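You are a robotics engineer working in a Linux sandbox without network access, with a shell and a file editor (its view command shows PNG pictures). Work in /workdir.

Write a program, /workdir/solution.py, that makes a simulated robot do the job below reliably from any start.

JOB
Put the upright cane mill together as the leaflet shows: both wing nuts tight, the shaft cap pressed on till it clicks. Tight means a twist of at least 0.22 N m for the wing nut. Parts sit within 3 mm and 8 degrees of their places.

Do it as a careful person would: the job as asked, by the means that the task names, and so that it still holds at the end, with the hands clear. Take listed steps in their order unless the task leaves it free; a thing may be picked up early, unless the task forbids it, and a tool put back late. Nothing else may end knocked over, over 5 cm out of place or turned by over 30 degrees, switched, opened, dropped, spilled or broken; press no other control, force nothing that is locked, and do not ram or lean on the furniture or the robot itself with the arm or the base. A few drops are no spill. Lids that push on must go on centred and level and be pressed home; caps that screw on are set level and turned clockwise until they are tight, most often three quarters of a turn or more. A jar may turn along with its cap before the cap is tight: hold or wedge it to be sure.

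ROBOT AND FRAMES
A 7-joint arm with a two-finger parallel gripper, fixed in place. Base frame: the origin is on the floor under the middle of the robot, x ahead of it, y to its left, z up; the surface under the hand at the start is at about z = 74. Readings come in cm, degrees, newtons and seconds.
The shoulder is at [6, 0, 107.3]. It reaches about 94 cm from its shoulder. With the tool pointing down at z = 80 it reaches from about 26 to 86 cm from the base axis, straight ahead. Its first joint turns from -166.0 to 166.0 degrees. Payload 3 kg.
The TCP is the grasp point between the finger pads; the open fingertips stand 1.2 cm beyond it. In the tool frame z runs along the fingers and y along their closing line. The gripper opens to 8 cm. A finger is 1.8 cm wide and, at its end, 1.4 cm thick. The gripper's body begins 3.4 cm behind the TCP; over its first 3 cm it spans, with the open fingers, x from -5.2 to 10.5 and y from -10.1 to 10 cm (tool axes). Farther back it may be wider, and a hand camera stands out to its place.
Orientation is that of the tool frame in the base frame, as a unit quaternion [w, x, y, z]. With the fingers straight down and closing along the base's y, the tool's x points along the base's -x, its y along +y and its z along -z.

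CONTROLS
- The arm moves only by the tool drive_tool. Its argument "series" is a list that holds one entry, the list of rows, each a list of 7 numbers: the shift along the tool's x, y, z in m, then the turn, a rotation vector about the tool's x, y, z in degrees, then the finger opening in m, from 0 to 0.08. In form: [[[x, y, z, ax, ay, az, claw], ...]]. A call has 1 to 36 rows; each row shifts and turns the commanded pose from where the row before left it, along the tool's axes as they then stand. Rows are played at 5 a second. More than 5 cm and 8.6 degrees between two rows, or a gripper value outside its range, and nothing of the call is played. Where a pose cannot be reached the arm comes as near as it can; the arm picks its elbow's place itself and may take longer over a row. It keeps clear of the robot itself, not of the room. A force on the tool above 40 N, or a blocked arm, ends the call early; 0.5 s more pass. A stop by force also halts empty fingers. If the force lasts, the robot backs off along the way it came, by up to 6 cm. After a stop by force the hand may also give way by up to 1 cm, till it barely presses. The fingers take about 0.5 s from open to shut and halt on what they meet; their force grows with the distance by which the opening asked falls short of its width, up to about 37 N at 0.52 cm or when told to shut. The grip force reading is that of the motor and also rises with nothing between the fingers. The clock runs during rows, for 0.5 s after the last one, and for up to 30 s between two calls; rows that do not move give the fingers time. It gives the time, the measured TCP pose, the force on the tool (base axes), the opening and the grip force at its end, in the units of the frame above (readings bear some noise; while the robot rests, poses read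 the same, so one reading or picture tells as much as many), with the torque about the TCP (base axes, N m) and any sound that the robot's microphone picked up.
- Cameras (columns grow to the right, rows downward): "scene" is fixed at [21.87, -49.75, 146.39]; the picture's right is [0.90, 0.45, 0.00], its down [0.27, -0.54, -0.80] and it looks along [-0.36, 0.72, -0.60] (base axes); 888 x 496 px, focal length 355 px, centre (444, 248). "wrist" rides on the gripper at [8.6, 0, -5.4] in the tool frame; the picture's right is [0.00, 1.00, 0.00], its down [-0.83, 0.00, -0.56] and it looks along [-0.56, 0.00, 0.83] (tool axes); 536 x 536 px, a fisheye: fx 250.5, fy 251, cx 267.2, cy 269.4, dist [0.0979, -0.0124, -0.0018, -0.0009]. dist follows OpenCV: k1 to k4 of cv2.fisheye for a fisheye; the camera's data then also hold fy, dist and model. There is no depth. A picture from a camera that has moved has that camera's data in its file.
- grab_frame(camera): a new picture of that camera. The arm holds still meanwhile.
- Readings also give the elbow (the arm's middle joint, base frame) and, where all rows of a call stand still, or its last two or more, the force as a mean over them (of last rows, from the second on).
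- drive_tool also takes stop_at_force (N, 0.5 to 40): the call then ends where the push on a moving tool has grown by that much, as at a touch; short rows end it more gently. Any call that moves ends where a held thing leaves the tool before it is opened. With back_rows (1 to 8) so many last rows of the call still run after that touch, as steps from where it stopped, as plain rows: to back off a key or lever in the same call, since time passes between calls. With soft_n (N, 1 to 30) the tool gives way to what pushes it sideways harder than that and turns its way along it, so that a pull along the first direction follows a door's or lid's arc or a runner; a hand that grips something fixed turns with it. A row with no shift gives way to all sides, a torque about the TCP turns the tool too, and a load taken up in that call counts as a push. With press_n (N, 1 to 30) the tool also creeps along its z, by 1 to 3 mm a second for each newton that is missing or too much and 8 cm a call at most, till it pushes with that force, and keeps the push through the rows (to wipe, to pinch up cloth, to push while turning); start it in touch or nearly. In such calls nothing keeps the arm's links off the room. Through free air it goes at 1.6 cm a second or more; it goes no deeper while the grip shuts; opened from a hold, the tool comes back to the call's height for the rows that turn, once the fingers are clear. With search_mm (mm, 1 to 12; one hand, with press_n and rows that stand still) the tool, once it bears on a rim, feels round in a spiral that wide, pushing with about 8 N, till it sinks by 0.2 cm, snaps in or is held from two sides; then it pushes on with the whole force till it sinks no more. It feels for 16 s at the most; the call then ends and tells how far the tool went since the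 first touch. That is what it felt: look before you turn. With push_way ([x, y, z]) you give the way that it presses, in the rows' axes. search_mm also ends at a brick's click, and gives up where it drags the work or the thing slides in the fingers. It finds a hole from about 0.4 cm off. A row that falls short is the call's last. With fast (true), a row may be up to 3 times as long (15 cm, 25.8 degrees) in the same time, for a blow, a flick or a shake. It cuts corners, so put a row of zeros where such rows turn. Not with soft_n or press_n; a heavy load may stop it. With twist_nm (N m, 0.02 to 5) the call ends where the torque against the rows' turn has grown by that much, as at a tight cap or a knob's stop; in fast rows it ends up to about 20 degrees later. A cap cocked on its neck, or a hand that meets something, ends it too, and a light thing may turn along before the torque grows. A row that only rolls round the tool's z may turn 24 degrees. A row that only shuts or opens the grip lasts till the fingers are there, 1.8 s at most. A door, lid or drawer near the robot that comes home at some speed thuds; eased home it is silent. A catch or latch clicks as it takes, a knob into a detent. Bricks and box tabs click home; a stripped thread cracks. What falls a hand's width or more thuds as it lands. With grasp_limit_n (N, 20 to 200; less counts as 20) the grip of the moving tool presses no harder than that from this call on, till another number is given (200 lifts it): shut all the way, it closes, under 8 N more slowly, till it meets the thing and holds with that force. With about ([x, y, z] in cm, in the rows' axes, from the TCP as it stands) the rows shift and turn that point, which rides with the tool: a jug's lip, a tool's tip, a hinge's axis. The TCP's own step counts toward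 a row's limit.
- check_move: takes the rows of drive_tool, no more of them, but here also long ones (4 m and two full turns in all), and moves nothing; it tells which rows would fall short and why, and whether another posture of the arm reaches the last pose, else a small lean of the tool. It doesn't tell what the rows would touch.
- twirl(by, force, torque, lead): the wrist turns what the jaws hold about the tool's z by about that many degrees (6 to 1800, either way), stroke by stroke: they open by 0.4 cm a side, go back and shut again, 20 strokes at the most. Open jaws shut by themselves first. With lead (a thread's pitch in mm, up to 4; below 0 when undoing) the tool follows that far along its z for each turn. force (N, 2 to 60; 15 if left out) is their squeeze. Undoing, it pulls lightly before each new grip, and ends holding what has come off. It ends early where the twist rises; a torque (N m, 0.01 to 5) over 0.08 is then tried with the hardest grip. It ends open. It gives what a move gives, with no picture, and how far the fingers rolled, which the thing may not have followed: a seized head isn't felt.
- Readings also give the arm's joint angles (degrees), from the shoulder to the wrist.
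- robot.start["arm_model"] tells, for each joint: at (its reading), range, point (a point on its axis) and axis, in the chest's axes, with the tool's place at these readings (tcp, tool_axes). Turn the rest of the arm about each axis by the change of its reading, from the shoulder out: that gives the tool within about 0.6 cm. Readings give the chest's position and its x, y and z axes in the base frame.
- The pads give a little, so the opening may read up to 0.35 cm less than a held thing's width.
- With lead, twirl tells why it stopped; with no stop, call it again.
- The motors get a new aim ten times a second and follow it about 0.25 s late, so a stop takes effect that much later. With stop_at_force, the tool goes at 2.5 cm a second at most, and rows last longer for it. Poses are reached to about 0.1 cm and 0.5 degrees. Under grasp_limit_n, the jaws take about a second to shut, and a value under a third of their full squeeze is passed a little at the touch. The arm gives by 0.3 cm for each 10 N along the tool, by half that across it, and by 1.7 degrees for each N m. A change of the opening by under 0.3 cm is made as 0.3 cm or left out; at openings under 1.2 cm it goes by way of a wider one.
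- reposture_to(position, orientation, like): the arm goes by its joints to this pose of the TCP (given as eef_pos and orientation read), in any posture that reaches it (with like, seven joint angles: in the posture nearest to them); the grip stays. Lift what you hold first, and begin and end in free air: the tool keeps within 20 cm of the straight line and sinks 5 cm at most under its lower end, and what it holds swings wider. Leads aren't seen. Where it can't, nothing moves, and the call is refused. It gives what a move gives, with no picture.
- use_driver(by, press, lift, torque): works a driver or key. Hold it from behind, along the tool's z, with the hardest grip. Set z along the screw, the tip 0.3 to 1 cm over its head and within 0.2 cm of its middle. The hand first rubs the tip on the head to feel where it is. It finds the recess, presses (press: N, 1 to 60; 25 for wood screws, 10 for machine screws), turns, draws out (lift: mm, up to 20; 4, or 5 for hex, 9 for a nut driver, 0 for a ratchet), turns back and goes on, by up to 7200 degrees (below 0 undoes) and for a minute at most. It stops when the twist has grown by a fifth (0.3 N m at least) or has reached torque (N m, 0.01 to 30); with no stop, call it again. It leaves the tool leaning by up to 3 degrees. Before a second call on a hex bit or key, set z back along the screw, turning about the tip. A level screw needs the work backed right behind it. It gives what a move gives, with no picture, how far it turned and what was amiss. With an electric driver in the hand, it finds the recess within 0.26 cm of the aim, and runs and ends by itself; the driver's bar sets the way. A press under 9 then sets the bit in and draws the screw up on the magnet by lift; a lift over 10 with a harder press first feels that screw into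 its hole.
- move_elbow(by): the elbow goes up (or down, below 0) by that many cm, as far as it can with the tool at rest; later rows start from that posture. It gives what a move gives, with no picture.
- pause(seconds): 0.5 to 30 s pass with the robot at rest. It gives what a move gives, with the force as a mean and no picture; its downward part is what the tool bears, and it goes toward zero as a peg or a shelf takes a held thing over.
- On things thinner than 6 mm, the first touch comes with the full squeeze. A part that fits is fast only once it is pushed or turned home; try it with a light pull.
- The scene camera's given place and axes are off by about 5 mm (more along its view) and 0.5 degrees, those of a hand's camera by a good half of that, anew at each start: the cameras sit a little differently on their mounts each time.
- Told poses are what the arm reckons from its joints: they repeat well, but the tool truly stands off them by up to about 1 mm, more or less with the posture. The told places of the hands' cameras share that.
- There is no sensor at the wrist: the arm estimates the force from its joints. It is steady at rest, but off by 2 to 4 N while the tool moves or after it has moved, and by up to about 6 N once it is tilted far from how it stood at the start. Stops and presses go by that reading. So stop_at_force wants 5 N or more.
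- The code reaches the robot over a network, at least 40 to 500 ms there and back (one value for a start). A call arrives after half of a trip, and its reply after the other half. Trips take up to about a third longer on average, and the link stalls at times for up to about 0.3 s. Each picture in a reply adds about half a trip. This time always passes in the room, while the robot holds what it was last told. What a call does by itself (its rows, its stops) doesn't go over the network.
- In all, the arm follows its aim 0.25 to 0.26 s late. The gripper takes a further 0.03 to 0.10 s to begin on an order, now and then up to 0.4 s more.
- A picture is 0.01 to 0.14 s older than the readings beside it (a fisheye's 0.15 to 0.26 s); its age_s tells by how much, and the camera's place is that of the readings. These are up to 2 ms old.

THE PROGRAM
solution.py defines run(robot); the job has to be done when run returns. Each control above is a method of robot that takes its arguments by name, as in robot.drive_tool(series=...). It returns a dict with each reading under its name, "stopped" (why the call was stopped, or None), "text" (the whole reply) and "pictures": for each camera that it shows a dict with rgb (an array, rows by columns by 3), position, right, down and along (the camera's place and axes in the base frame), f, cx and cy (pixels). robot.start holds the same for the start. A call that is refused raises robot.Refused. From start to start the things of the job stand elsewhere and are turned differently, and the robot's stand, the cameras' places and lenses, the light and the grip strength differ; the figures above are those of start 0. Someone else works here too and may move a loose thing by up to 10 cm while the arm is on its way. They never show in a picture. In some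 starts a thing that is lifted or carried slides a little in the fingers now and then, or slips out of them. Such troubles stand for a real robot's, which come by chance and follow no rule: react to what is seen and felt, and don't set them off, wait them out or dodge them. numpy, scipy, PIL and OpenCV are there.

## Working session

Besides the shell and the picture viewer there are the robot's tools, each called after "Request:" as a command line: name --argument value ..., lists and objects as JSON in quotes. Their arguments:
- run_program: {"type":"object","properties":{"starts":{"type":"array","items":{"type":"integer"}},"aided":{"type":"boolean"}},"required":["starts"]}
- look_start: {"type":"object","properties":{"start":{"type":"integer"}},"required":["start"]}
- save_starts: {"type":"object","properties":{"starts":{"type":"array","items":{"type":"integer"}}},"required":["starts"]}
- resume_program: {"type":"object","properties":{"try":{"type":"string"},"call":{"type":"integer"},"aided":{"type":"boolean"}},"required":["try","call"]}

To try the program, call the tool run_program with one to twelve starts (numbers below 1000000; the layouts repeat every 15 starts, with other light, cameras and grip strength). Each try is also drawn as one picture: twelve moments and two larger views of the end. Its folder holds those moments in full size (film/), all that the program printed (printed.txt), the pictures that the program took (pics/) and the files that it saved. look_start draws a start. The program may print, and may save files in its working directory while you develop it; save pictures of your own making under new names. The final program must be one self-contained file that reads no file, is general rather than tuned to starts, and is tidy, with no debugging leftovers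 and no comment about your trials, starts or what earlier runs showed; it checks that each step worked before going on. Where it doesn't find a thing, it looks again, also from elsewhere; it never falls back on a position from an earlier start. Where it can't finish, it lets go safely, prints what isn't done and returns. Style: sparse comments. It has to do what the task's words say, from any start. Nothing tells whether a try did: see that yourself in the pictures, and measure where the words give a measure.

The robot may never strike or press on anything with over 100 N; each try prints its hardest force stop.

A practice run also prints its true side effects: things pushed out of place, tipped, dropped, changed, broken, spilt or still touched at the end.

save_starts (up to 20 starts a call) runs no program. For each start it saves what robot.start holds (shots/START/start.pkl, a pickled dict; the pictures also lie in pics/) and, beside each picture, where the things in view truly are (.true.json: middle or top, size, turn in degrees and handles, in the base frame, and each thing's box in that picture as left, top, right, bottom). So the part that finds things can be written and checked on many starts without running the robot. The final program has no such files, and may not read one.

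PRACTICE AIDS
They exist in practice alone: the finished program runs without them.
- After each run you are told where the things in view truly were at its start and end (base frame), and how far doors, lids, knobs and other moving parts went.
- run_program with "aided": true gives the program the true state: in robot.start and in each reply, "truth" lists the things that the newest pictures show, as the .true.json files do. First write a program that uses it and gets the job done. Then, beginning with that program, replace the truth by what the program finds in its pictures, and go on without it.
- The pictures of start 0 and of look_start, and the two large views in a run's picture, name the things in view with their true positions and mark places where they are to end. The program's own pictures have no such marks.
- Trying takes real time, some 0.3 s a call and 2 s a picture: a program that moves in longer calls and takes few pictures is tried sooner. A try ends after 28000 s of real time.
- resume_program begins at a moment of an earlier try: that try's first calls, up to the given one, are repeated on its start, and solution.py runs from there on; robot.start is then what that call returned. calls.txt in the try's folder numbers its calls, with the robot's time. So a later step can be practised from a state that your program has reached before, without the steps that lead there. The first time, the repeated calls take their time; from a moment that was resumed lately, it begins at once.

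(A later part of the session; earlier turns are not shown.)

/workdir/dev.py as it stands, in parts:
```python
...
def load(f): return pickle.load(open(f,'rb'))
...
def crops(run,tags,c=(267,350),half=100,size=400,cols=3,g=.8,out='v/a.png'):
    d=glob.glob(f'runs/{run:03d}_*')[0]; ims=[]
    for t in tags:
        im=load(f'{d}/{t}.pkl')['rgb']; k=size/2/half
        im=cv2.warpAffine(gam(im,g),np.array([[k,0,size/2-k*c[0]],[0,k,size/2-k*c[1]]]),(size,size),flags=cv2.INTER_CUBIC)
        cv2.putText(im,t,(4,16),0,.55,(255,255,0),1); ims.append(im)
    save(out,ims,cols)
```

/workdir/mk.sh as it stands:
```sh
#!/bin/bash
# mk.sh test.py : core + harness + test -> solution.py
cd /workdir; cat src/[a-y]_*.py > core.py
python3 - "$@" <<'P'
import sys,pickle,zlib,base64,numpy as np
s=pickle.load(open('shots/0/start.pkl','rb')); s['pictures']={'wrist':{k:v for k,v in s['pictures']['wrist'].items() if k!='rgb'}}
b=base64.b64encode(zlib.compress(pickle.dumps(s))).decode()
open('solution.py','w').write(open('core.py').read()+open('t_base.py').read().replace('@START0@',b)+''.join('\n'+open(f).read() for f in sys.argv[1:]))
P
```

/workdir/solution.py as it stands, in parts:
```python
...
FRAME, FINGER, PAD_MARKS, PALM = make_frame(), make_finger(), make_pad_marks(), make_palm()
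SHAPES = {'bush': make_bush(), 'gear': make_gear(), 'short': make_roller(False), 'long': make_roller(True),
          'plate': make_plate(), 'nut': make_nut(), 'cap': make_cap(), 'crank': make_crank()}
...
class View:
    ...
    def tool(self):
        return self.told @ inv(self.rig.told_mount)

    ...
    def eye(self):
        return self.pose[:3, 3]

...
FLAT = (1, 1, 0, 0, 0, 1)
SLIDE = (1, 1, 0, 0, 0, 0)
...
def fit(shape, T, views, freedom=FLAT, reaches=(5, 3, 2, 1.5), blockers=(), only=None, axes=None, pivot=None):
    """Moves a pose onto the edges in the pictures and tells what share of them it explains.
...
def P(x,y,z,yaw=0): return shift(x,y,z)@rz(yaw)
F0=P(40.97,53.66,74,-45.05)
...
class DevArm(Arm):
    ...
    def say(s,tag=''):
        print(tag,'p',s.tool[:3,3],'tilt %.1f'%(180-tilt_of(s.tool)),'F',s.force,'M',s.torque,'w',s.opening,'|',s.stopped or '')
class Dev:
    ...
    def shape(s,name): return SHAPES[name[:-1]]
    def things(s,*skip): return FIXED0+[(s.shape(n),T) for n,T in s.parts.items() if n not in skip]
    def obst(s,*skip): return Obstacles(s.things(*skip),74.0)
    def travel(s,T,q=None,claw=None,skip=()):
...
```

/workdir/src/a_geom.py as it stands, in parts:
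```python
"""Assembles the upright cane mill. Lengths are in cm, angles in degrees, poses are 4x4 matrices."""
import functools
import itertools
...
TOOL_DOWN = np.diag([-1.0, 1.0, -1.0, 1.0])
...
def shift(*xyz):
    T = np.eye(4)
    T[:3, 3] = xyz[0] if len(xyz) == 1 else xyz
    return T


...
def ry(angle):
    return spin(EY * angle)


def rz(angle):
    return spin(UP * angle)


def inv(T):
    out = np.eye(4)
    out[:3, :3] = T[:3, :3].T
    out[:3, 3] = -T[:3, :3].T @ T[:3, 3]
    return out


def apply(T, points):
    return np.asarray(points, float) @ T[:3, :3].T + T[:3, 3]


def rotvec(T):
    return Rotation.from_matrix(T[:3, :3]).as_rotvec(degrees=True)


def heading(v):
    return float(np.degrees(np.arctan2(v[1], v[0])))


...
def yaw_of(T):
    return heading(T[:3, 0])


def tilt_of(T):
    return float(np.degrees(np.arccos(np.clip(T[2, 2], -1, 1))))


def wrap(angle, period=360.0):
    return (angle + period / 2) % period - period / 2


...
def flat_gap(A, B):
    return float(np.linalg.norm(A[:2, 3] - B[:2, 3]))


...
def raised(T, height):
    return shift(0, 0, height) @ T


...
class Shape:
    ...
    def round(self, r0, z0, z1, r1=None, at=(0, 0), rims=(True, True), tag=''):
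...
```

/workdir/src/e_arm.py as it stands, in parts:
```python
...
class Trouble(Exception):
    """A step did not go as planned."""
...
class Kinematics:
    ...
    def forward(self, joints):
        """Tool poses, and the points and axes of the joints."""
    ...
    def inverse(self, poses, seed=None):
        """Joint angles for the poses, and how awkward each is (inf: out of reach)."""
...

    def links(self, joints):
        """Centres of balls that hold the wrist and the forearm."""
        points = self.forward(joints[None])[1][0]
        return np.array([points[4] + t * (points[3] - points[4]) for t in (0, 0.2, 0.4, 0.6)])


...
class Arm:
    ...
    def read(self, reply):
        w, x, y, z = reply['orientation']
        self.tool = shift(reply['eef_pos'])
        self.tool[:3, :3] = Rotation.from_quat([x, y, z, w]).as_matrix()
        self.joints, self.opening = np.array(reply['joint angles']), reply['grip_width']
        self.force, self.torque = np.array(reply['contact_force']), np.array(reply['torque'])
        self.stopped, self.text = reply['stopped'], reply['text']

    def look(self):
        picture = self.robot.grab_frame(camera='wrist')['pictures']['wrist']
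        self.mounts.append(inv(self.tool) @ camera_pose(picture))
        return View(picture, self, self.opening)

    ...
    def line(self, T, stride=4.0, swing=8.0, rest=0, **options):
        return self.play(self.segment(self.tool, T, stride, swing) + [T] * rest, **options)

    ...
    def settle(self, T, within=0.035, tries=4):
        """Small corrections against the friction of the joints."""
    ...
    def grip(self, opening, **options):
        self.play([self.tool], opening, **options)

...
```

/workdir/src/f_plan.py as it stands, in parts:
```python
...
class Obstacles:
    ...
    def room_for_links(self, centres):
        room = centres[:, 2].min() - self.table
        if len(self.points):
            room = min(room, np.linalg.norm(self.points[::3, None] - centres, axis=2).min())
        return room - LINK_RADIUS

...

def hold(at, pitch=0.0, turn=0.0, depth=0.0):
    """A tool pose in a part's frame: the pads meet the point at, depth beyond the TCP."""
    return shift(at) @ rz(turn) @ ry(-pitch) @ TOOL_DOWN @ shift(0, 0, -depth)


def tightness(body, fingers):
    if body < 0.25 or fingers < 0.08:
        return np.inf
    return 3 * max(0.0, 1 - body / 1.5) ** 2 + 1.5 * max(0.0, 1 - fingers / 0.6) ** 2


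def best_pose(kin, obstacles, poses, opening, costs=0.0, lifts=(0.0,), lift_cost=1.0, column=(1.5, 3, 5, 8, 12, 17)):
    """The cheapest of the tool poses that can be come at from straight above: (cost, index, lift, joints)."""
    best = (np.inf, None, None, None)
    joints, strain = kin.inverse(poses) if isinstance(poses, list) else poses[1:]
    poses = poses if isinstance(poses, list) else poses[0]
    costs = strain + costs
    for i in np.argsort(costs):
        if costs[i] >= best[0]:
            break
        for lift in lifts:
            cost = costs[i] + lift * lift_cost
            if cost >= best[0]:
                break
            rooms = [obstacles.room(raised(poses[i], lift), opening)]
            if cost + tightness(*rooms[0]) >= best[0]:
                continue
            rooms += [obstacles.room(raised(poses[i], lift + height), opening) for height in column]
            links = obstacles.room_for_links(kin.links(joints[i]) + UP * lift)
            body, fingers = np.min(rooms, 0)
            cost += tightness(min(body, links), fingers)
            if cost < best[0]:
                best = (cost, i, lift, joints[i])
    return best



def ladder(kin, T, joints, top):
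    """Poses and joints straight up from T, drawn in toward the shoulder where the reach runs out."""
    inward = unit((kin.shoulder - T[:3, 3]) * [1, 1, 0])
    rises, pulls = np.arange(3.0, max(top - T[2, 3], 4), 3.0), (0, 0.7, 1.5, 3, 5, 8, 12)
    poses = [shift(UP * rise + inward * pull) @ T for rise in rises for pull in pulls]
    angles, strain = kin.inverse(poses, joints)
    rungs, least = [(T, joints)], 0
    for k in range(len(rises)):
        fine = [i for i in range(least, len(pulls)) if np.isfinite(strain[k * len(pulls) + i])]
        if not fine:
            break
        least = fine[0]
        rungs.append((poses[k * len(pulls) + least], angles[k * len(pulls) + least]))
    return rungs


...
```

View /workdir/v/a.png

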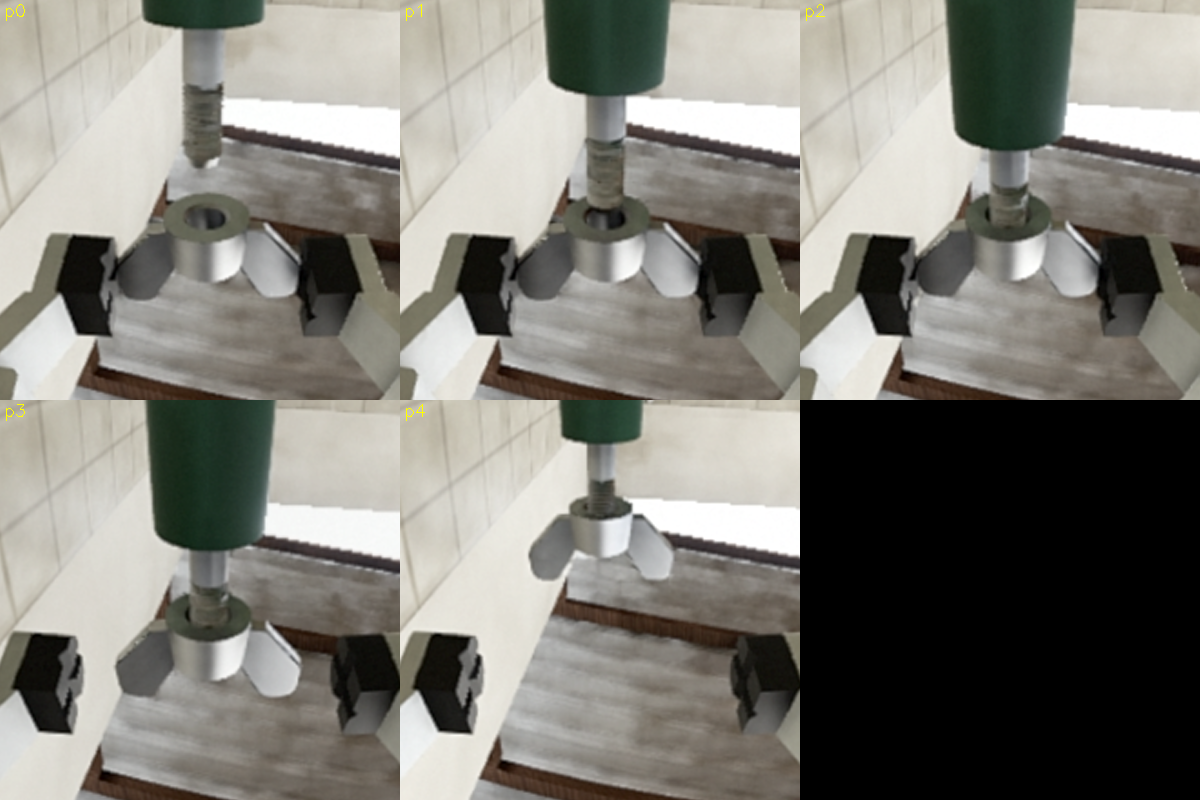

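```bash
cd /workdir && python3 - <<'E'
s=open('src/f_plan.py').read()
a=s.index('def hold('); b=s.index('def ladder(')
s=s[:a]+'''def tightness(body, fingers):
    if body < 0.25 or fingers < 0.08:
        return np.inf
    return 3 * max(0.0, 1 - body / 1.5) ** 2 + 1.5 * max(0.0, 1 - fingers / 0.6) ** 2


class Stances:
    """Rates tool poses that are come at from straight above; equal poses are rated once."""

    def __init__(self, kin, obstacles, poses, openings):
        self.kin, self.obstacles = kin, obstacles
        keys = np.c_[np.round(np.reshape(poses, (len(poses), -1)), 2) + 0.0, openings]
        _, first, self.index = np.unique(keys, axis=0, return_index=True, return_inverse=True)
        self.poses, self.openings = np.array(poses)[first], np.array(openings)[first]
        self.angles, self.bounds = kin.solve(self.poses)
        self.rated = np.zeros(len(first), bool)

    @property
    def costs(self):
        """Exact for the rated poses, at most that for the others."""
        return self.bounds[self.index]

    def joints(self, i):
        return self.angles[self.index[i]]

    def rate(self, i):
        """Tells whether there was anything new to work out."""
        k = self.index[i]
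        if self.rated[k]:
            return False
        self.rated[k] = True
        near = self.obstacles.near(self.poses[k])
        room = np.array([near.room_for_links(self.kin.links(self.angles[k])), np.inf])
        for height in (0, 1.5, 3, 5, 8, 12, 17):
            if np.isfinite(tightness(*room)):
                room = np.minimum(room, near.room(raised(self.poses[k], height), self.openings[k]))
        self.bounds[k] += tightness(*room)
        return True


def cheapest(costs, *legs):
    """The index of the cheapest choice and its cost; a leg is (stances, the stance of each choice)."""
    while True:
        total = costs + sum(stances.costs[which] for stances, which in legs)
        i = int(np.argmin(total))
        if not np.isfinite(total[i]) or not any(stances.rate(which[i]) for stances, which in legs):
            return i, total[i]


'''+s[b:]
open('src/f_plan.py','w').write(s)

s=open('src/e_arm.py').read()
s=s.replace('''    def links(self, joints):''','''    def solve(self, poses):
        """Like inverse, but tries other wrist postures where the first one is awkward."""
        joints, strain = self.inverse(poses)
        for twist in (-80, 80):
            again = np.flatnonzero((strain > 1) & (poses[:, 2, 2] > -0.8))
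            if len(again):
                seed = joints[again] * [1, 0, 0, 0, 0, 0, 0] + [0, 35, 0, 100, twist, 75, 0]
                roll = (inv_all(self.forward(seed)[0]) @ poses[again])
                seed[:, 6] = wrap(np.degrees(np.arctan2(roll[:, 1, 0] - roll[:, 0, 1], roll[:, 0, 0] + roll[:, 1, 1])) + 45) - 45
                other, cost = self.inverse(poses[again], seed)
                better = cost < strain[again]
                joints[again[better]], strain[again[better]] = other[better], cost[better]
        return joints, strain

    def links(self, joints):''').replace('inv_all(','np.linalg.inv(')
open('src/e_arm.py','w').write(s)
E
cat > src/g_grasps.py <<'E'


# ---------------------------------------------------------------- ways to hold the parts

Grasp = collections.namedtuple('Grasp', 'tool width opening cost')
PAD = 0.91
PITCHES = (0, 10, 20, 30, 40, -10, -20, -30, -40)


def hold(at, pitch=0.0, turn=0.0):
    """A tool pose in a part's frame with the pads' middle at that point; a pitch over 0 lowers the camera's side."""
    return shift(at) @ rz(turn) @ ry(-pitch) @ TOOL_DOWN @ shift(0, 0, -0.3)


def pad_drop(pitch):
    return PAD * (abs(np.cos(np.radians(pitch))) + abs(np.sin(np.radians(pitch))))


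def pitch_cost(pitch):
    return abs(pitch) / 25


def grasps_above(floor, width, turns, pitches=PITCHES, at=(0, 0), play=1.2, cost=0.0):
    """Grasps whose pads stay above the height floor."""
    return [Grasp(hold([*at, floor + pad_drop(pitch)], pitch, turn), width, min(8.0, width + play), cost + pitch_cost(pitch))
            for pitch in pitches for turn in turns]


ROUND, FLATS = np.arange(0, 360, 15), np.arange(30, 360, 60)


def top_grasps(kind):
    """Grasps with which an upright part can go to its place."""
    if kind == 'bush':
        return grasps_above(1.55, 2.96, ROUND)
    if kind == 'gear':
        return grasps_above(1.35, 2.7, ROUND)
    if kind == 'short':
        return grasps_above(8.75, 1.55, FLATS, play=2.0)
    if kind == 'long':
        return grasps_above(12.85, 1.1, FLATS, play=2.4)
    if kind == 'cap':
        return grasps_above(0.35, 2.25, ROUND)
    if kind == 'plate':
        return [grasp for x in (0, 1, 2, 3.2, -1, -2, -3.2)
                for grasp in grasps_above(0.15, 4.64, (0, 180), at=(x, 0), cost=abs(x) / 2)]
    if kind == 'crank':
        return grasps_above(2.0, 1.75, (0, 180), at=(6.5, 0), play=2.0)
E
sed -i 's/^import functools/import collections\nimport functools/' src/a_geom.py
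cat > t_skill.py <<'E'
def plan(d,name,goals,grasps=None):
    """goals: [(pose,cost)]"""
    T=d.parts[name]; kind=name[:-1]; grasps=grasps or top_grasps(kind); ob=d.obst(name)
    picks=Stances(d.kin,ob,[T@g.tool for g in grasps],[g.opening for g in grasps])
    gi,ki=np.indices((len(grasps),len(goals))).reshape(2,-1)
    places=Stances(d.kin,ob,[goals[k][0]@grasps[g].tool for g,k in zip(gi,ki)],[grasps[g].width+0.7 for g in gi])
    own=Obstacles([(SHAPES[kind],np.eye(4))],-99)
    base=np.array([g.cost+tightness(own.room(g.tool,8)[0]+0.5,9) for g in grasps])[gi]+np.array([c for _,c in goals])[ki]
    i,cost=cheapest(base,(picks,gi),(places,np.arange(len(gi))))
    g=grasps[gi[i]]; G=goals[ki[i]][0]
    L=inv(F0)@G@g.tool
    print(name,'cost %.2f'%cost,'tilt %.0f'%(180-tilt_of(g.tool)),'at',g.tool[:3,3],'cam dir in frame %.0f'%heading(L[:3,0]),'room',np.round(ob.room(G@g.tool,g.width+.7),2),picks.joints(gi[i]).round(),places.joints(i).round())
    if not np.isfinite(cost): raise Trouble('no plan')
    return g,G,picks.joints(gi[i]),places.joints(i)
def spins(T,turns,cost=0): return [(T@rz(t),cost) for t in turns]
ROUNDK=('bush','cap')
def pick(d,name,g,q):
    a=d.arm; S=d.shape(name); T=d.parts[name]; kind=name[:-1]
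    fr=SLIDE if kind in ROUNDK else FLAT
    top=apply(T,S.points)[:,2].max()
    G=T@g.tool; up=max(4,top+2.5-G[2,3])
    d.travel(raised(G,up),q,claw=g.opening)
    v=a.look(name+'_h0'); T1,sh=fit(S,T,[v],fr,reaches=(8,5,3,2,1.5),blockers=d.things(name)[:1])
    G=T1@g.tool; a.line(raised(G,up),2); a.line(raised(G,1.2),2,rest=1)
    v2=a.look(name+'_h1'); T2,sh2=fit(S,T1,[v,v2],fr)
    print(' fit',(T1-T)[:3,3],'%.1f %.2f'%(wrap(yaw_of(T1)-yaw_of(T)),sh),(T2-T)[:3,3],'%.1f %.2f'%(wrap(yaw_of(T2)-yaw_of(T)),sh2))
    G=T2@g.tool; a.settle(raised(G,1.2),0.05); a.line(G,1,stop_at_force=8); f0=a.force.copy()
    a.grip(0); a.say(' grip'); H=inv(a.tool)@T2; H[1,3]=inv(g.tool)[1,3]
    a.line(raised(a.tool,4),2,rest=1); a.say(' up')
    del d.parts[name]; d.load=(S,H)
    return H
def inhand(d,S,H,v,kind,blockers=()):
    a=d.arm
    N,sh=fit(S,v.tool@H,[v],(0.4,0.1,0.3,0.05,0.5,0.3 if kind not in ROUNDK else 0.001),axes=v.tool,pivot=inv(H)[:3,3],blockers=blockers)
    H2=inv(v.tool)@N; print(' in hand',H2[:3,3]-H[:3,3],rotvec(H2@inv(H)),'%.2f'%sh)
    return H2
def place(d,name,H,goal,q,entry,g,force=8,release=True,extra=0.1):
    a=d.arm; S=d.shape(name); kind=name[:-1]
    T=raised(goal,entry+1.5)@inv(H)
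    d.travel(T,q); a.settle(T,0.1); a.line(a.tool,rest=0)
    v=a.look(name+'_p0')
    others=[(d.shape(n),P) for n,P in d.parts.items() if flat_gap(P,F0)<13 and P[2,3]>76]
    H=inhand(d,S,H,v,kind)
    F,sh=fit(FRAME,F0,[v],(0.4,0.4,0.2,0,0,0.03),blockers=[(S,v.tool@H)]+others); goal2=F@inv(F0)@goal
    print(' frame',goal2[:3,3]-goal[:3,3],'%.2f'%sh)
    T=goal2@inv(H)
    a.line(raised(T,entry+0.3),1); a.settle(raised(T,entry+0.3)); a.say(' above'); print('   off',(a.tool@H)[:3,3]-goal2[:3,3])
    a.line(raised(T,-extra),0.5,stop_at_force=force); a.say(' down'); print('   off',(a.tool@H)[:3,3]-goal2[:3,3], a.text[a.text.find('sound'):][:80] if 'sound' in a.text else '')
    a.look(name+'_p1')
    if release:
        a.grip(g.width+0.7); a.say(' open'); a.line(raised(a.tool,entry+2),2,rest=1); a.look(name+'_p2')
        d.parts[name]=goal; d.load=None
    return H,goal2
SEAT={'bush0':(0,4.2),'bush1':(-5.1,4.2),'bush2':(5.1,4.2),'long0':(0,4.4),'short0':(-5.1,4.4),'short1':(5.1,4.4),'gear0':(0,12.25),'gear1':(-5.1,12.25),'gear2':(5.1,12.25),'plate0':(0,14.8),
 'bush3':(0,14.8),'bush4':(-5.1,14.8),'bush5':(5.1,14.8),'nut0':(11.5,16.2),'nut1':(-11.5,16.2),'crank0':(0,17.0),'cap0':(0,20.4)}
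def seat(n): return F0@shift(SEAT[n][0],0,SEAT[n][1])
def done(d,upto):
    for n in SEAT:
        if n==upto: break
        d.parts[n]=seat(n)
def step(d,name,turns,entry,**k):
    g,goal,q0,q1=plan(d,name,spins(seat(name),turns))
    H=pick(d,name,g,q0)
    return place(d,name,H,goal,q1,entry,g,**k)
E
cat > t3.py <<'E'
def run(robot):
    d=Dev(robot)
    for n in ('bush0','bush1','bush2'): step(d,n,ROUND,1.4)
E
./mk.sh t_skill.py t3.py; python3 - <<'E'
import sys; sys.path.insert(0,'/workdir')
from solution import *
class R: start=pickle.load(open('/workdir/shots/0/start.pkl','rb'))
d=Dev(R)
for n in SEAT:
    t=time.time(); k=n[:-1]
    turns={'bush':ROUND,'cap':ROUND,'long':np.arange(0,360,60),'short':np.arange(0,360,60)+4.29,'gear':(0,180),'plate':(0,180),'crank':np.arange(0,360,60)}.get(k)
    try:
        if k!='nut': plan(d,n,spins(seat(n),turns))
    except Trouble as e: print(e)
    print('   %.1f s'%(time.time()-t)); d.parts[n]=seat(n)
E
```

```text
bush0 cost 0.90 tilt 10 at [0.05 0.03 2.9 ] cam dir in frame 30 room [3.14 0.25] [  24.   27.   -0.  132.   -2.   31. -184.] [  54.   38.    2.  103.   12.   43. -119.]
   1.8 s
bush1 cost 1.01 tilt 10 at [ 0.05 -0.    2.9 ] cam dir in frame 45 room [1.68 0.22] [  36.   41.    1.  104.    8.   43. -149.] [  59.   41.    1.   98.   11.   47. -128.]
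   0.6 s
bush2 cost 1.03 tilt 10 at [ 0.04 -0.04  2.9 ] cam dir in frame -45 room [1.87 0.21] [ 37.  33.   4. 123.  18.  26.  68.] [ 54.  39.  -1. 101.  -7.  49. -31.]
   0.6 s
long0 cost 0.81 tilt 20 at [ 0.09 -0.05 14.3 ] cam dir in frame 90 room [4.51  inf] [ 88.  62.   1.  55.   6.  44. -19.] [  56.   37.    0.   84.    4.   79. -170.]
   0.1 s
short0 cost 0.19 tilt 0 at [0.   0.   9.96] cam dir in frame 34 room [1.34 0.91] [  88.   24.    0.  124.    0.   32. -114.] [  61.   31.    0.  104.    0.   45. -108.]
   0.1 s
short1 cost 1.82 tilt 30 at [ 0.13 -0.07 10.25] cam dir in frame -26 room [0.82 1.82] [ 77.  69.  -4.  51. -23.  39.  54.] [  44.   25.    5.  117.   49.   32. -101.]
   0.2 s
gear0 cost 2.59 tilt 40 at [0.   0.19 2.86] cam dir in frame -90 room [0.69 0.44] [ 18.  43.   2. 102.  27.  68.  26.] [ 54.  60.   0.  49.   6. 110.  10.]
   1.2 s
gear1 cost 0.20 tilt 0 at [0.   0.   2.56] cam dir in frame 30 room [1.11 0.65] [ 20.  47.   0.  97.   0.  37. -30.] [  61.   31.    0.  104.    0.   46. -104.]
   0.3 s
gear2 cost 0.67 tilt 10 at [-0.04  0.04  2.7 ] cam dir in frame -45 room [1.18 0.42] [24. 68. -0. 58. -1. 44.  4.] [ 50.  25.   1. 115.  11.  32. -47.]
   0.3 s
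plate0 cost 2.24 tilt 20 at [2.1 0.  1.6] cam dir in frame -0 room [1.31 1.27] [ 39.  28.   9. 136.  47.  22.  49.] [ 65.  31.  -2.  99. -22.  58. -59.]
   0.7 s
bush3 cost 3.14 tilt 40 at [-0.05 -0.19  3.06] cam dir in frame -165 room [0.87 0.11] [ 30.  45.   2. 102.  86.  25.  57.] [45. 32.  3. 99. 41. 66. 54.]
   1.3 s
bush4 cost 1.30 tilt 10 at [0.05 0.03 2.9 ] cam dir in frame 30 room [3.01 0.13] [ 35.  20.   0. 146.   2.  24.   4.] [ 64.  27.  -1. 105. -13.  47. -93.]
   1.0 s
bush5 cost 1.25 tilt 10 at [0.04 0.04 2.9 ] cam dir in frame -0 room [1.84 0.15] [  41.   65.   -0.   58.   -1.   67. -183.] [ 49.  24.   1. 109.  13.  46. -94.]
   1.1 s
   0.0 s
   0.0 s
crank0 cost 0.80 tilt 20 at [6.4  0.   3.45] cam dir in frame 60 room [1.45 2.19] [ 91.  50.  -1.  82. -14.  63. -36.] [  57.   26.   -2.  106.  -21.   34. -124.]
   0.1 s
cap0 cost 0.18 tilt 0 at [0.   0.   1.56] cam dir in frame -15 room [3.38 0.39] [  7.  41.   0. 111.   0.  29. -53.] [ 57.  22.   0. 105.   0.  53. -63.]
   0.3 s
```

Request:
run_program --starts '[0]'

```text
start 0: the program ran to its end; ended at 92 s after 63 calls; force stops 0; side effects: none; picture: runs/010_start0/film.png
truly, at the start (base frame, cm): bronze bush middle [50.0, 19.4, 75.1], turned 155.0 degrees; bronze bush middle [54.4, 37.8, 75.1], turned -163.0 degrees; bronze bush middle [47.4, 36.8, 75.1], turned 148.0 degrees; bronze bush middle [63.4, 36.5, 75.1], turned -157.0 degrees; bronze bush middle [39.3, 23.9, 75.1], turned 60.0 degrees; bronze bush middle [61.7, 48.5, 75.1], turned -165.0 degrees; short roller middle [8.0, 56.7, 80.5], turned -68.0 degrees; black gear middle [79.6, 32.8, 75.1], turned 66.0 degrees; long drive roller middle [6.5, 85.0, 82.6], turned -46.0 degrees; black gear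 middle [53.7, 26.0, 75.1], turned -114.0 degrees; short roller middle [31.1, 82.5, 80.5], turned -112.0 degrees; black gear middle [69.0, 23.0, 75.1], turned 20.0 degrees; green bridge plate middle [35.0, 37.8, 74.7], turned -46.0 degrees; red crank middle [10.2, 66.2, 81.4], turned -45.0 degrees; wing nut middle [46.5, 64.8, 74.7], turned -139.0 degrees; wing nut middle [58.9, 18.0, 74.7], turned -138.0 degrees
truly, at the end (base frame, cm): bronze bush middle [41.1, 53.7, 79.3], turned 110.0 degrees; bronze bush middle [37.5, 57.4, 79.3], turned -163.0 degrees; bronze bush middle [44.6, 50.1, 79.3], turned -77.0 degrees; bronze bush middle [63.4, 36.5, 75.1], turned -157.0 degrees; bronze bush middle [39.3, 23.9, 75.1], turned 60.0 degrees; bronze bush middle [61.7, 48.5, 75.1], turned -165.0 degrees; short roller middle [8.0, 56.7, 80.5], turned -68.0 degrees; black gear middle [79.6, 32.8, 75.1], turned 66.0 degrees; long drive roller middle [6.5, 85.0, 82.6], turned -46.0 degrees; black gear middle [53.7, 26.0, 75.1], turned -114.0 degrees; short roller middle [31.1, 82.5, 80.5], turned -112.0 degrees; black gear middle [69.0, 23.0, 75.1], turned 20.0 degrees; green bridge plate middle [35.0, 37.8, 74.7], turned -46.0 degrees; red crank middle [10.2, 66.2, 81.4], turned -45.0 degrees; wing nut middle [46.5, 64.8, 74.7], turned -139.0 degrees; wing nut middle [58.9, 18.0, 74.7], turned -138.0 degrees
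bush0 cost 0.90 tilt 10 at [0.05 0.03 2.9 ] cam dir in frame 30 room [3.14 0.25] [  24.   27.   -0.  132.   -2.   31. -184.] [  54.   38.    2.  103.   12.   43. -119.]
 fit [-0.11  0.02  0.  ] 0.0 0.70 [-0.11  0.02  0.  ] 0.0 0.67
 grip p [49.91 19.49 76.84] tilt 10.0 F [ 0.  -0.4 -1.1] M [-0.15  0.09  0.22] w 2.89 | 
 up p [49.94 19.44 80.82] tilt 10.1 F [ 0.3 -0.3 -2. ] M [0.01 0.02 0.22] w 2.89 | 
 in hand [-0.04 -0.01 -0.05] [-0.01 -0.13  0.  ] 0.73
 frame [-0.02  0.05  0.03] 0.57
 above p [40.95 53.71 82.76] tilt 9.5 F [ 0.   0.  -1.5] M [-0.08 -0.08  0.19] w 2.89 | 
   off [-0.05  0.03  1.74]
 down p [41.14 53.7  81.05] tilt 10.1 F [-0.9 -0.3  2.6] M [-0.18 -0.06  0.22] w 2.89 | 
   off [0.11 0.03 0.03] 
 open p [41.1  53.64 80.87] tilt 10.1 F [ 0.2 -0.5 -2. ] M [-0.06  0.12  0.12] w 3.67 | 
bush1 cost 1.01 tilt 10 at [ 0.05 -0.    2.9 ] cam dir in frame 45 room [1.68 0.22] [  36.   41.    1.  104.    8.   43. -149.] [  59.   41.    1.   98.   11.   47. -128.]
 fit [-0.18 -0.03  0.  ] 0.0 0.67 [-0.18 -0.05  0.  ] 0.0 0.62
 grip p [54.29 37.77 76.95] tilt 10.0 F [ 0.  -0.7 -0.7] M [-0.05 -0.13  0.34] w 2.82 | 
 up p [54.23 37.7  80.96] tilt 10.0 F [ 0.1 -0.1 -1. ] M [-0.33 -0.01  0.07] w 2.82 | 
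 in hand [ 0.1  -0.02 -0.05] [ 0.04  0.1  -0.  ] 0.70
 frame [0.06 0.07 0.06] 0.61
 above p [37.41 57.33 82.89] tilt 10.0 F [-0.7 -0.1 -0.6] M [-0.02  0.07  0.08] w 2.82 | 
   off [0.02 0.   1.71]
 down p [37.4  57.32 81.17] tilt 10.0 F [-0.6 -0.7  1.7] M [-0.14  0.1   0.15] w 2.82 | 
   off [ 0.01 -0.01 -0.01] 
 open p [37.33 57.3  81.04] tilt 10.3 F [ 0.   1.1 -0.5] M [-0.32  0.06  0.14] w 3.6 | 
bush2 cost 1.03 tilt 10 at [ 0.04 -0.04  2.9 ] cam dir in frame -45 room [1.87 0.21] [ 37.  33.   4. 123.  18.  26.  68.] [ 54.  39.  -1. 101.  -7.  49. -31.]
 fit [-0.17 -0.01  0.  ] 0.0 0.62 [-0.14 -0.02  0.  ] 0.0 0.57
 grip p [47.32 36.69 76.88] tilt 9.9 F [-0.1  0.7 -1.6] M [-0.14  0.13  0.32] w 2.82 | 
 up p [47.29 36.72 80.89] tilt 9.9 F [-0.8 -0.1 -2. ] M [-0.07  0.08  0.11] w 2.82 | 
 in hand [-0.09 -0.   -0.03] [-0.02 -1.43  0.  ] 0.52
 frame [-0.04 -0.02  0.06] 0.54
 above p [44.52 50.09 82.85] tilt 11.2 F [-1.3  0.5 -1.4] M [-0.13  0.07  0.03] w 2.82 | 
   off [-0.02 -0.02  1.72]
 down p [44.6  50.14 81.09] tilt 11.2 F [-0.7 -0.4  2.1] M [-0.26  0.05  0.21] w 2.82 | 
   off [ 0.06  0.03 -0.04] 
 open p [44.59 50.16 80.99] tilt 11.2 F [-0.2  0.2 -0.8] M [-0.25  0.06  0.16] w 3.6 |
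```

```bash
cd /workdir && cat > t4.py <<'E'
def run(robot):
    d=Dev(robot); done(d,'long0')
    step(d,'long0',np.arange(0,360,60),2.0,force=12)
    step(d,'short0',np.arange(0,360,60)+4.29,2.0,force=12)
    step(d,'short1',np.arange(0,360,60)+4.29,2.0,force=12)
E
./mk.sh t_skill.py t4.py
```

```text
(no output)
```

Request:
resume_program --try "runs/010_start0" --call 63

```text
start 0: the program ran to its end; ended at 176 s after 62 calls; force stops 0; side effects: none; picture: runs/011_start0/film.png
truly, at the start (base frame, cm): bronze bush middle [50.0, 19.4, 75.1], turned 155.0 degrees; bronze bush middle [54.4, 37.8, 75.1], turned -163.0 degrees; bronze bush middle [47.4, 36.8, 75.1], turned 148.0 degrees; bronze bush middle [63.4, 36.5, 75.1], turned -157.0 degrees; bronze bush middle [39.3, 23.9, 75.1], turned 60.0 degrees; bronze bush middle [61.7, 48.5, 75.1], turned -165.0 degrees; short roller middle [8.0, 56.7, 80.5], turned -68.0 degrees; black gear middle [79.6, 32.8, 75.1], turned 66.0 degrees; long drive roller middle [6.5, 85.0, 82.6], turned -46.0 degrees; black gear middle [53.7, 26.0, 75.1], turned -114.0 degrees; short roller middle [31.1, 82.5, 80.5], turned -112.0 degrees; black gear middle [69.0, 23.0, 75.1], turned 20.0 degrees; green bridge plate middle [35.0, 37.8, 74.7], turned -46.0 degrees; red crank middle [10.2, 66.2, 81.4], turned -45.0 degrees; wing nut middle [46.5, 64.8, 74.7], turned -139.0 degrees; wing nut middle [58.9, 18.0, 74.7], turned -138.0 degrees
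truly, at the end (base frame, cm): bronze bush middle [63.4, 36.5, 75.1], turned -157.0 degrees; bronze bush middle [39.3, 23.9, 75.1], turned 60.0 degrees; bronze bush middle [61.7, 48.5, 75.1], turned -165.0 degrees; short roller middle [37.4, 57.3, 84.9], turned -100.0 degrees; black gear middle [79.6, 32.8, 75.1], turned 66.0 degrees; long drive roller middle [41.0, 53.7, 87.0], turned 76.0 degrees; black gear middle [53.7, 26.0, 75.1], turned -114.0 degrees; short roller middle [44.6, 50.0, 84.9], turned -40.0 degrees; black gear middle [69.0, 23.0, 75.1], turned 20.0 degrees; green bridge plate middle [35.0, 37.8, 74.7], turned -46.0 degrees; red crank middle [10.2, 66.2, 81.4], turned -45.0 degrees; wing nut middle [46.5, 64.8, 74.7], turned -139.0 degrees; wing nut middle [58.9, 18.0, 74.7], turned -138.0 degrees; black shaft cap middle [66.9, 7.7, 75.0], turned 174.0 degrees; leaflet middle [63.6, 74.3, 87.3], turned -42.0 degrees; roller block middle [14.9, 70.0, 76.8], turned -45.0 degrees
long0 cost 0.81 tilt 20 at [ 0.09 -0.05 14.3 ] cam dir in frame 90 room [4.51  inf] [ 88.  62.   1.  55.   6.  44. -19.] [  56.   37.    0.   84.    4.   79. -170.]
 fit [-0.04 -0.03  0.  ] 0.6 0.55 [-0.04 -0.02  0.  ] 0.9 0.53
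 grip p [ 6.54 84.89 88.28] tilt 20.1 F [-0.2  0.1 -0.7] M [-0.09  0.1   0.14] w 1.09 | 
 up p [ 6.49 84.85 92.23] tilt 20.0 F [-0.4  0.  -6.4] M [ 0.07 -0.21  0.14] w 1.09 | 
 in hand [ 0.06  0.   -0.09] [-0.05  0.23  0.38] 0.55
 frame [ 0.02 -0.01  0.02] 0.64
 above p [41.07 53.71 94.94] tilt 20.3 F [-0.8  1.2 -6.3] M [-0.42  0.07  0.23] w 1.09 | 
   off [0.01 0.01 2.31]
 down p [41.03 53.73 92.69] tilt 20.4 F [-0.9  0.4 -1.9] M [-0.33  0.01  0.2 ] w 1.09 | 
   off [-0.03 -0.    0.06] 
 open p [41.02 53.72 92.7 ] tilt 20.2 F [-0.4  1.  -0.8] M [-0.32  0.04  0.21] w 1.8 | 
short0 cost 0.18 tilt 0 at [0.   0.   9.96] cam dir in frame 34 room [1.37 0.98] [  88.   24.    0.  124.    0.   32. -114.] [  61.   31.    0.  104.    0.   45. -108.]
 fit [-0.07 -0.07  0.  ] 1.3 0.60 [-0.05 -0.03  0.  ] -0.7 0.58
 grip p [ 7.91 56.67 83.96] tilt 0.0 F [ 0.2  0.3 -0.9] M [-0.16 -0.15  0.14] w 1.56 | 
 up p [ 7.92 56.69 87.91] tilt 0.0 F [ 0.1  0.5 -5.9] M [-0.15 -0.18  0.26] w 1.56 | 
 in hand [ 0.04 -0.02 -0.09] [ 0.05 -0.24 -0.  ] 0.60
 frame [-0.01  0.01  0.03] 0.50
 above p [37.23 57.29 90.63] tilt 0.0 F [ 0.4  0.6 -5.2] M [-0.28  0.2   0.21] w 1.56 | 
   off [-0.05  0.01  2.33]
 down p [37.28 57.31 88.35] tilt 0.4 F [-0.2 -1.6 -0.8] M [ 0.   -0.15  0.13] w 1.56 | 
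   off [ 0.02 -0.03  0.05] 
 open p [37.25 57.32 88.25] tilt 0.4 F [ 0.1 -1.1 -0.1] M [-0.02 -0.19  0.15] w 2.28 | 
short1 cost 1.82 tilt 30 at [ 0.13 -0.07 10.25] cam dir in frame -26 room [0.82 1.82] [ 77.  69.  -4.  51. -23.  39.  54.] [  44.   25.    5.  117.   49.   32. -101.]
 fit [ 0.04 -0.06  0.  ] -1.0 0.37 [ 0.02 -0.07  0.  ] -0.6 0.38
 grip p [31.05 82.31 84.23] tilt 29.6 F [-1.8  0.1  0.8] M [-0.11 -0.03  0.01] w 1.56 | 
 up p [31.04 82.34 88.19] tilt 29.5 F [ 0.1  0.2 -4.5] M [-0.01 -0.21  0.15] w 1.56 | 
 in hand [-0.11  0.07  0.09] [-0.05 -1.25  0.54] 0.45
 frame [-0.03  0.    0.02] 0.49
 above p [44.55 50.01 90.98] tilt 28.1 F [ 0.6  0.3 -5.1] M [-0.03  0.06  0.33] w 1.56 | 
   off [ 0.02 -0.04  2.3 ]
 down p [44.57 50.03 88.66] tilt 28.4 F [-1.2  0.  -3. ] M [-0.04 -0.09  0.18] w 1.56 | 
   off [ 0.01  0.03 -0.02] 
 open p [44.56 50.06 88.56] tilt 28.4 F [-0.6 -0.6 -1.4] M [-0.04 -0.15  0.14] w 2.28 |
```

```bash
cd /workdir && cat > t5.py <<'E'
def run(robot):
    d=Dev(robot); done(d,'gear0')
    step(d,'gear0',(0,180),9.4,force=8)
    step(d,'gear1',(64.29,244.29),5.3,force=8)
    step(d,'gear2',(64.29,244.29),5.3,force=8)
E
./mk.sh t_skill.py t5.py
```

```text
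(no output)
```

Request:
resume_program --try "runs/011_start0" --call 125

```text
start 0: the program ran to its end; ended at 276 s after 66 calls; force stops 0; side effects: none; picture: runs/012_start0/film.png
truly, at the start (base frame, cm): bronze bush middle [50.0, 19.4, 75.1], turned 155.0 degrees; bronze bush middle [54.4, 37.8, 75.1], turned -163.0 degrees; bronze bush middle [47.4, 36.8, 75.1], turned 148.0 degrees; bronze bush middle [63.4, 36.5, 75.1], turned -157.0 degrees; bronze bush middle [39.3, 23.9, 75.1], turned 60.0 degrees; bronze bush middle [61.7, 48.5, 75.1], turned -165.0 degrees; short roller middle [8.0, 56.7, 80.5], turned -68.0 degrees; black gear middle [79.6, 32.8, 75.1], turned 66.0 degrees; long drive roller middle [6.5, 85.0, 82.6], turned -46.0 degrees; black gear middle [53.7, 26.0, 75.1], turned -114.0 degrees; short roller middle [31.1, 82.5, 80.5], turned -112.0 degrees; black gear middle [69.0, 23.0, 75.1], turned 20.0 degrees; green bridge plate middle [35.0, 37.8, 74.7], turned -46.0 degrees; red crank middle [10.2, 66.2, 81.4], turned -45.0 degrees; wing nut middle [46.5, 64.8, 74.7], turned -139.0 degrees; wing nut middle [58.9, 18.0, 74.7], turned -138.0 degrees
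truly, at the end (base frame, cm): bronze bush middle [63.4, 36.5, 75.1], turned -157.0 degrees; bronze bush middle [39.3, 23.9, 75.1], turned 60.0 degrees; bronze bush middle [61.7, 48.5, 75.1], turned -165.0 degrees; short roller middle [37.4, 57.3, 84.9], turned -100.0 degrees; black gear middle [44.6, 50.1, 89.4], turned -146.0 degrees; long drive roller middle [41.0, 53.7, 87.0], turned 75.0 degrees; black gear middle [41.0, 53.7, 87.5], turned -45.0 degrees; short roller middle [44.6, 50.1, 84.9], turned -40.0 degrees; black gear middle [37.4, 57.3, 87.5], turned 19.0 degrees; green bridge plate middle [35.0, 37.8, 74.7], turned -46.0 degrees; red crank middle [10.2, 66.2, 81.4], turned -45.0 degrees; wing nut middle [46.5, 64.8, 74.7], turned -139.0 degrees; wing nut middle [58.9, 18.0, 74.7], turned -138.0 degrees; black shaft cap middle [66.9, 7.7, 75.0], turned 174.0 degrees; leaflet middle [63.6, 74.3, 87.3], turned -42.0 degrees; roller block middle [14.9, 70.0, 76.8], turned -45.0 degrees
04  0.  ] -0.0 0.50
 grip p [53.79 25.9  76.9 ] tilt 40.1 F [-1.2 -1.   0.4] M [-0.22 -0.1   0.19] w 2.58 | 
 up p [53.77 25.93 80.82] tilt 40.1 F [-0.4  1.6 -3.3] M [-0.17  0.17  0.13] w 2.58 | 
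 in hand [ 0.02 -0.01 -0.09] [-0.02 -0.21  0.14] 0.62
 frame [0.04 0.02 0.01] 0.50
 above p [41.1  53.82 98.77] tilt 40.5 F [-0.3  1.  -4.5] M [-0.41  0.08  0.27] w 2.58 | 
   off [-0.01  0.03  9.7 ]
 down p [41.08 53.83 89.32] tilt 40.2 F [-0.9 -1.8 -1.9] M [-0.1   0.21  0.19] w 2.58 | stopped in row 27: the force on the tool changed by as much as was asked; the commanded pose now lies on the row's line, as far along as the tool got
   off [-0.01  0.05  0.25] 
 open p [41.08 53.83 89.32] tilt 40.2 F [-0.7 -1.4 -2. ] M [-0.1   0.21  0.17] w 3.37 | 
gear1 cost 0.20 tilt 0 at [0.   0.   2.56] cam dir in frame -26 room [1.11 0.83] [ 20.  47.   0.  96.   0.  37. -90.] [ 61.  31.   0. 104.   0.  46. -48.]
 fit [-0.05 -0.03  0.  ] 0.3 0.64 [-0.05 -0.03  0.  ] 0.3 0.60
 grip p [68.96 22.95 76.5 ] tilt 0.3 F [-0.3 -1.  -0.9] M [ 0.11 -0.14  0.18] w 2.58 | 
 up p [68.93 22.96 80.52] tilt 0.2 F [-0.1  0.  -3.1] M [-0.14 -0.07  0.15] w 2.58 | 
 in hand [ 0.03  0.   -0.03] [-0.01  0.65 -0.13] 0.42
 frame [-0.07  0.01  0.03] 0.57
 above p [37.27 57.27 94.38] tilt 0.7 F [-0.3  0.  -3.5] M [0.17 0.25 0.22] w 2.58 | 
   off [-0.02  0.01  5.63]
 down p [37.37 57.27 88.9 ] tilt 0.6 F [ 0.5 -0.7  3.6] M [-0.4  -0.05  0.14] w 2.58 | 
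   off [0.08 0.01 0.15] 
 open p [37.36 57.27 88.9 ] tilt 0.5 F [ 0.8  0.6 -0.1] M [-0.23 -0.05  0.15] w 3.37 | 
gear2 cost 0.67 tilt 10 at [-0.05  0.01  2.7 ] cam dir in frame 49 room [1.18 0.42] [ 23.  69.   1.  56.   5.  46. -31.] [  50.   30.    1.  102.    8.   55. -139.]
 fit [-0.08  0.    0.  ] 0.2 0.60 [-0.06  0.02  0.  ] 0.2 0.54
 grip p [79.44 32.8  76.7 ] tilt 9.9 F [0.1 1.2 0.1] M [-0.17  0.1   0.16] w 2.58 | 
 up p [79.43 32.8  80.69] tilt 9.9 F [-0.7  0.7 -4. ] M [-0.06 -0.12  0.15] w 2.58 | 
 in hand [-0.07 -0.01 -0.02] [ 0.03  0.13 -1.32] 0.30
 frame [-0.02 -0.01  0.01] 0.63
 above p [44.71 49.99 94.53] tilt 10.2 F [ 0.7  0.5 -3.6] M [-0.18  0.06  0.13] w 2.58 | 
   off [ 0.   -0.04  5.6 ]
 down p [44.76 50.04 90.98] tilt 10.0 F [-2.4 -0.3 -0.2] M [-0.3  -0.11  0.13] w 2.58 | stopped in row 12: the force on the tool changed by as much as was asked; the commanded pose now lies on the row's line, as far along as the tool got
   off [ 0.06 -0.01  2.04] 
 open p [44.77 50.04 90.98] tilt 10.0 F [-1.  -0.1 -1.5] M [-0.16 -0.11  0.13] w 3.37 |
```

```bash
cd /workdir && python3 -c "
from dev import *
crops(12,['gear2_h1','gear2_p0','gear2_p1','gear2_p2','gear1_p0','gear1_p1','gear0_p0','gear0_p1','gear0_p2'],c=(267,330),half=130,g=.5)"
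```

```text
(no output)
```

View /workdir/v/a.png

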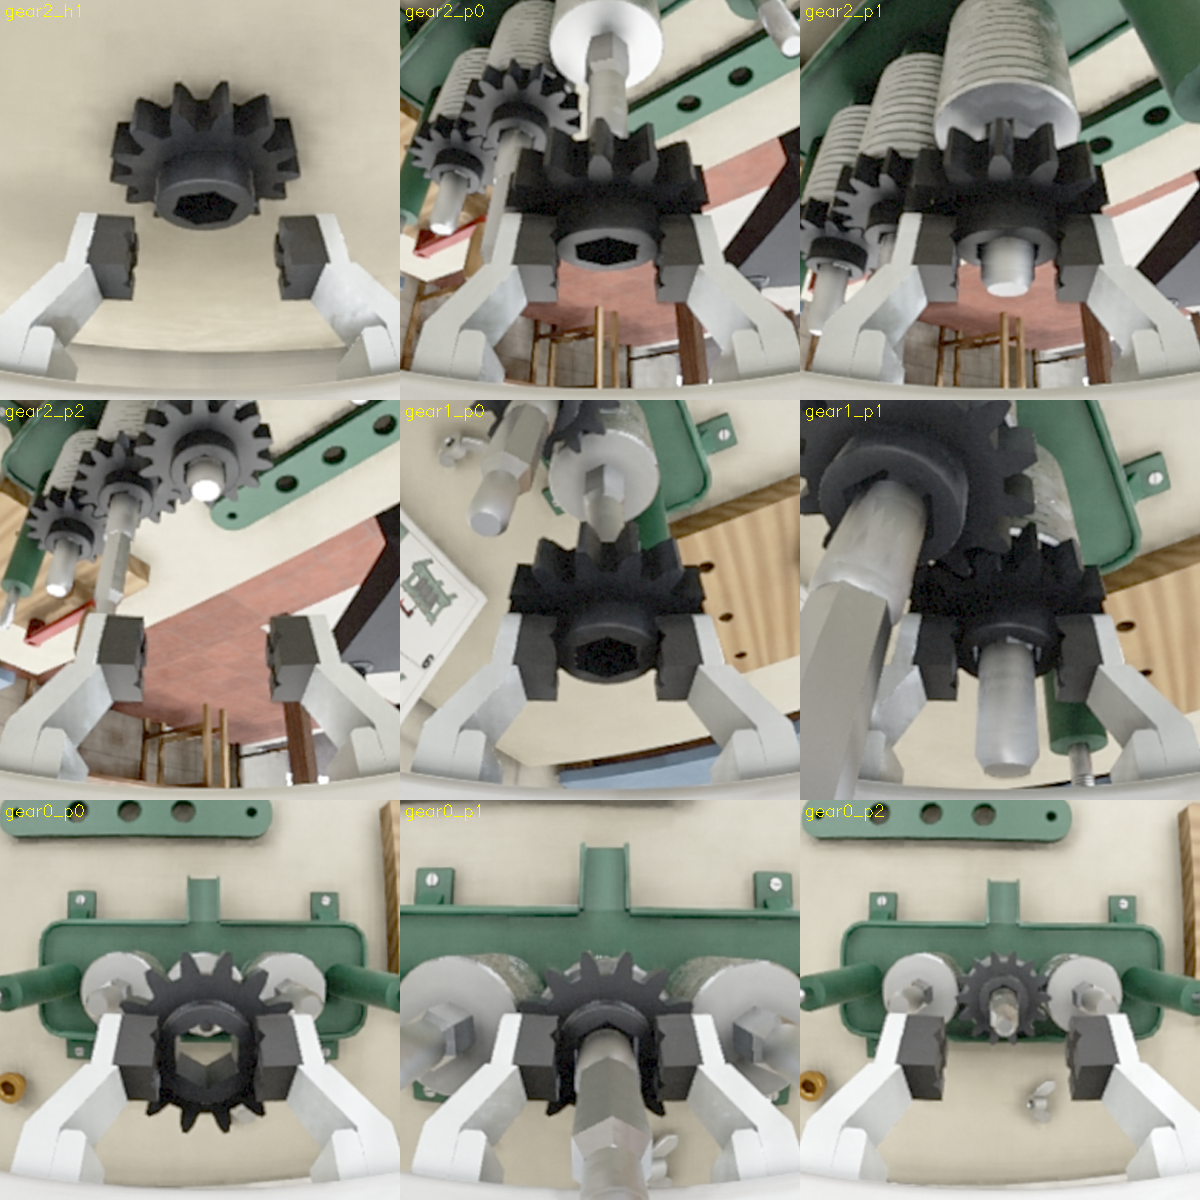

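```bash
cd /workdir && sed -i "s/return grasps_above(1.35, 2.7, ROUND)/return grasps_above(1.35, 2.6, np.arange(0, 360, 30))/" src/g_grasps.py && sed -i 's/12\.25/12.4/g' t_skill.py && sed -n 165,172p runs/012_start0/calls.txt && cat > t5.py <<'E'
def run(robot):
    d=Dev(robot); done(d,'gear2')
    step(d,'gear2',(64.29,244.29),5.3,force=8)
    step(d,'plate0',(0,180),6.9,force=10)
E
./mk.sh t_skill.py t5.py
```

```text
165 242.0 s drive_tool
166 242.1 s grab_frame
167 248.4 s drive_tool
168 248.5 s grab_frame
169 249.4 s drive_tool
170 250.6 s drive_tool
171 250.7 s grab_frame
172 251.6 s drive_tool
```

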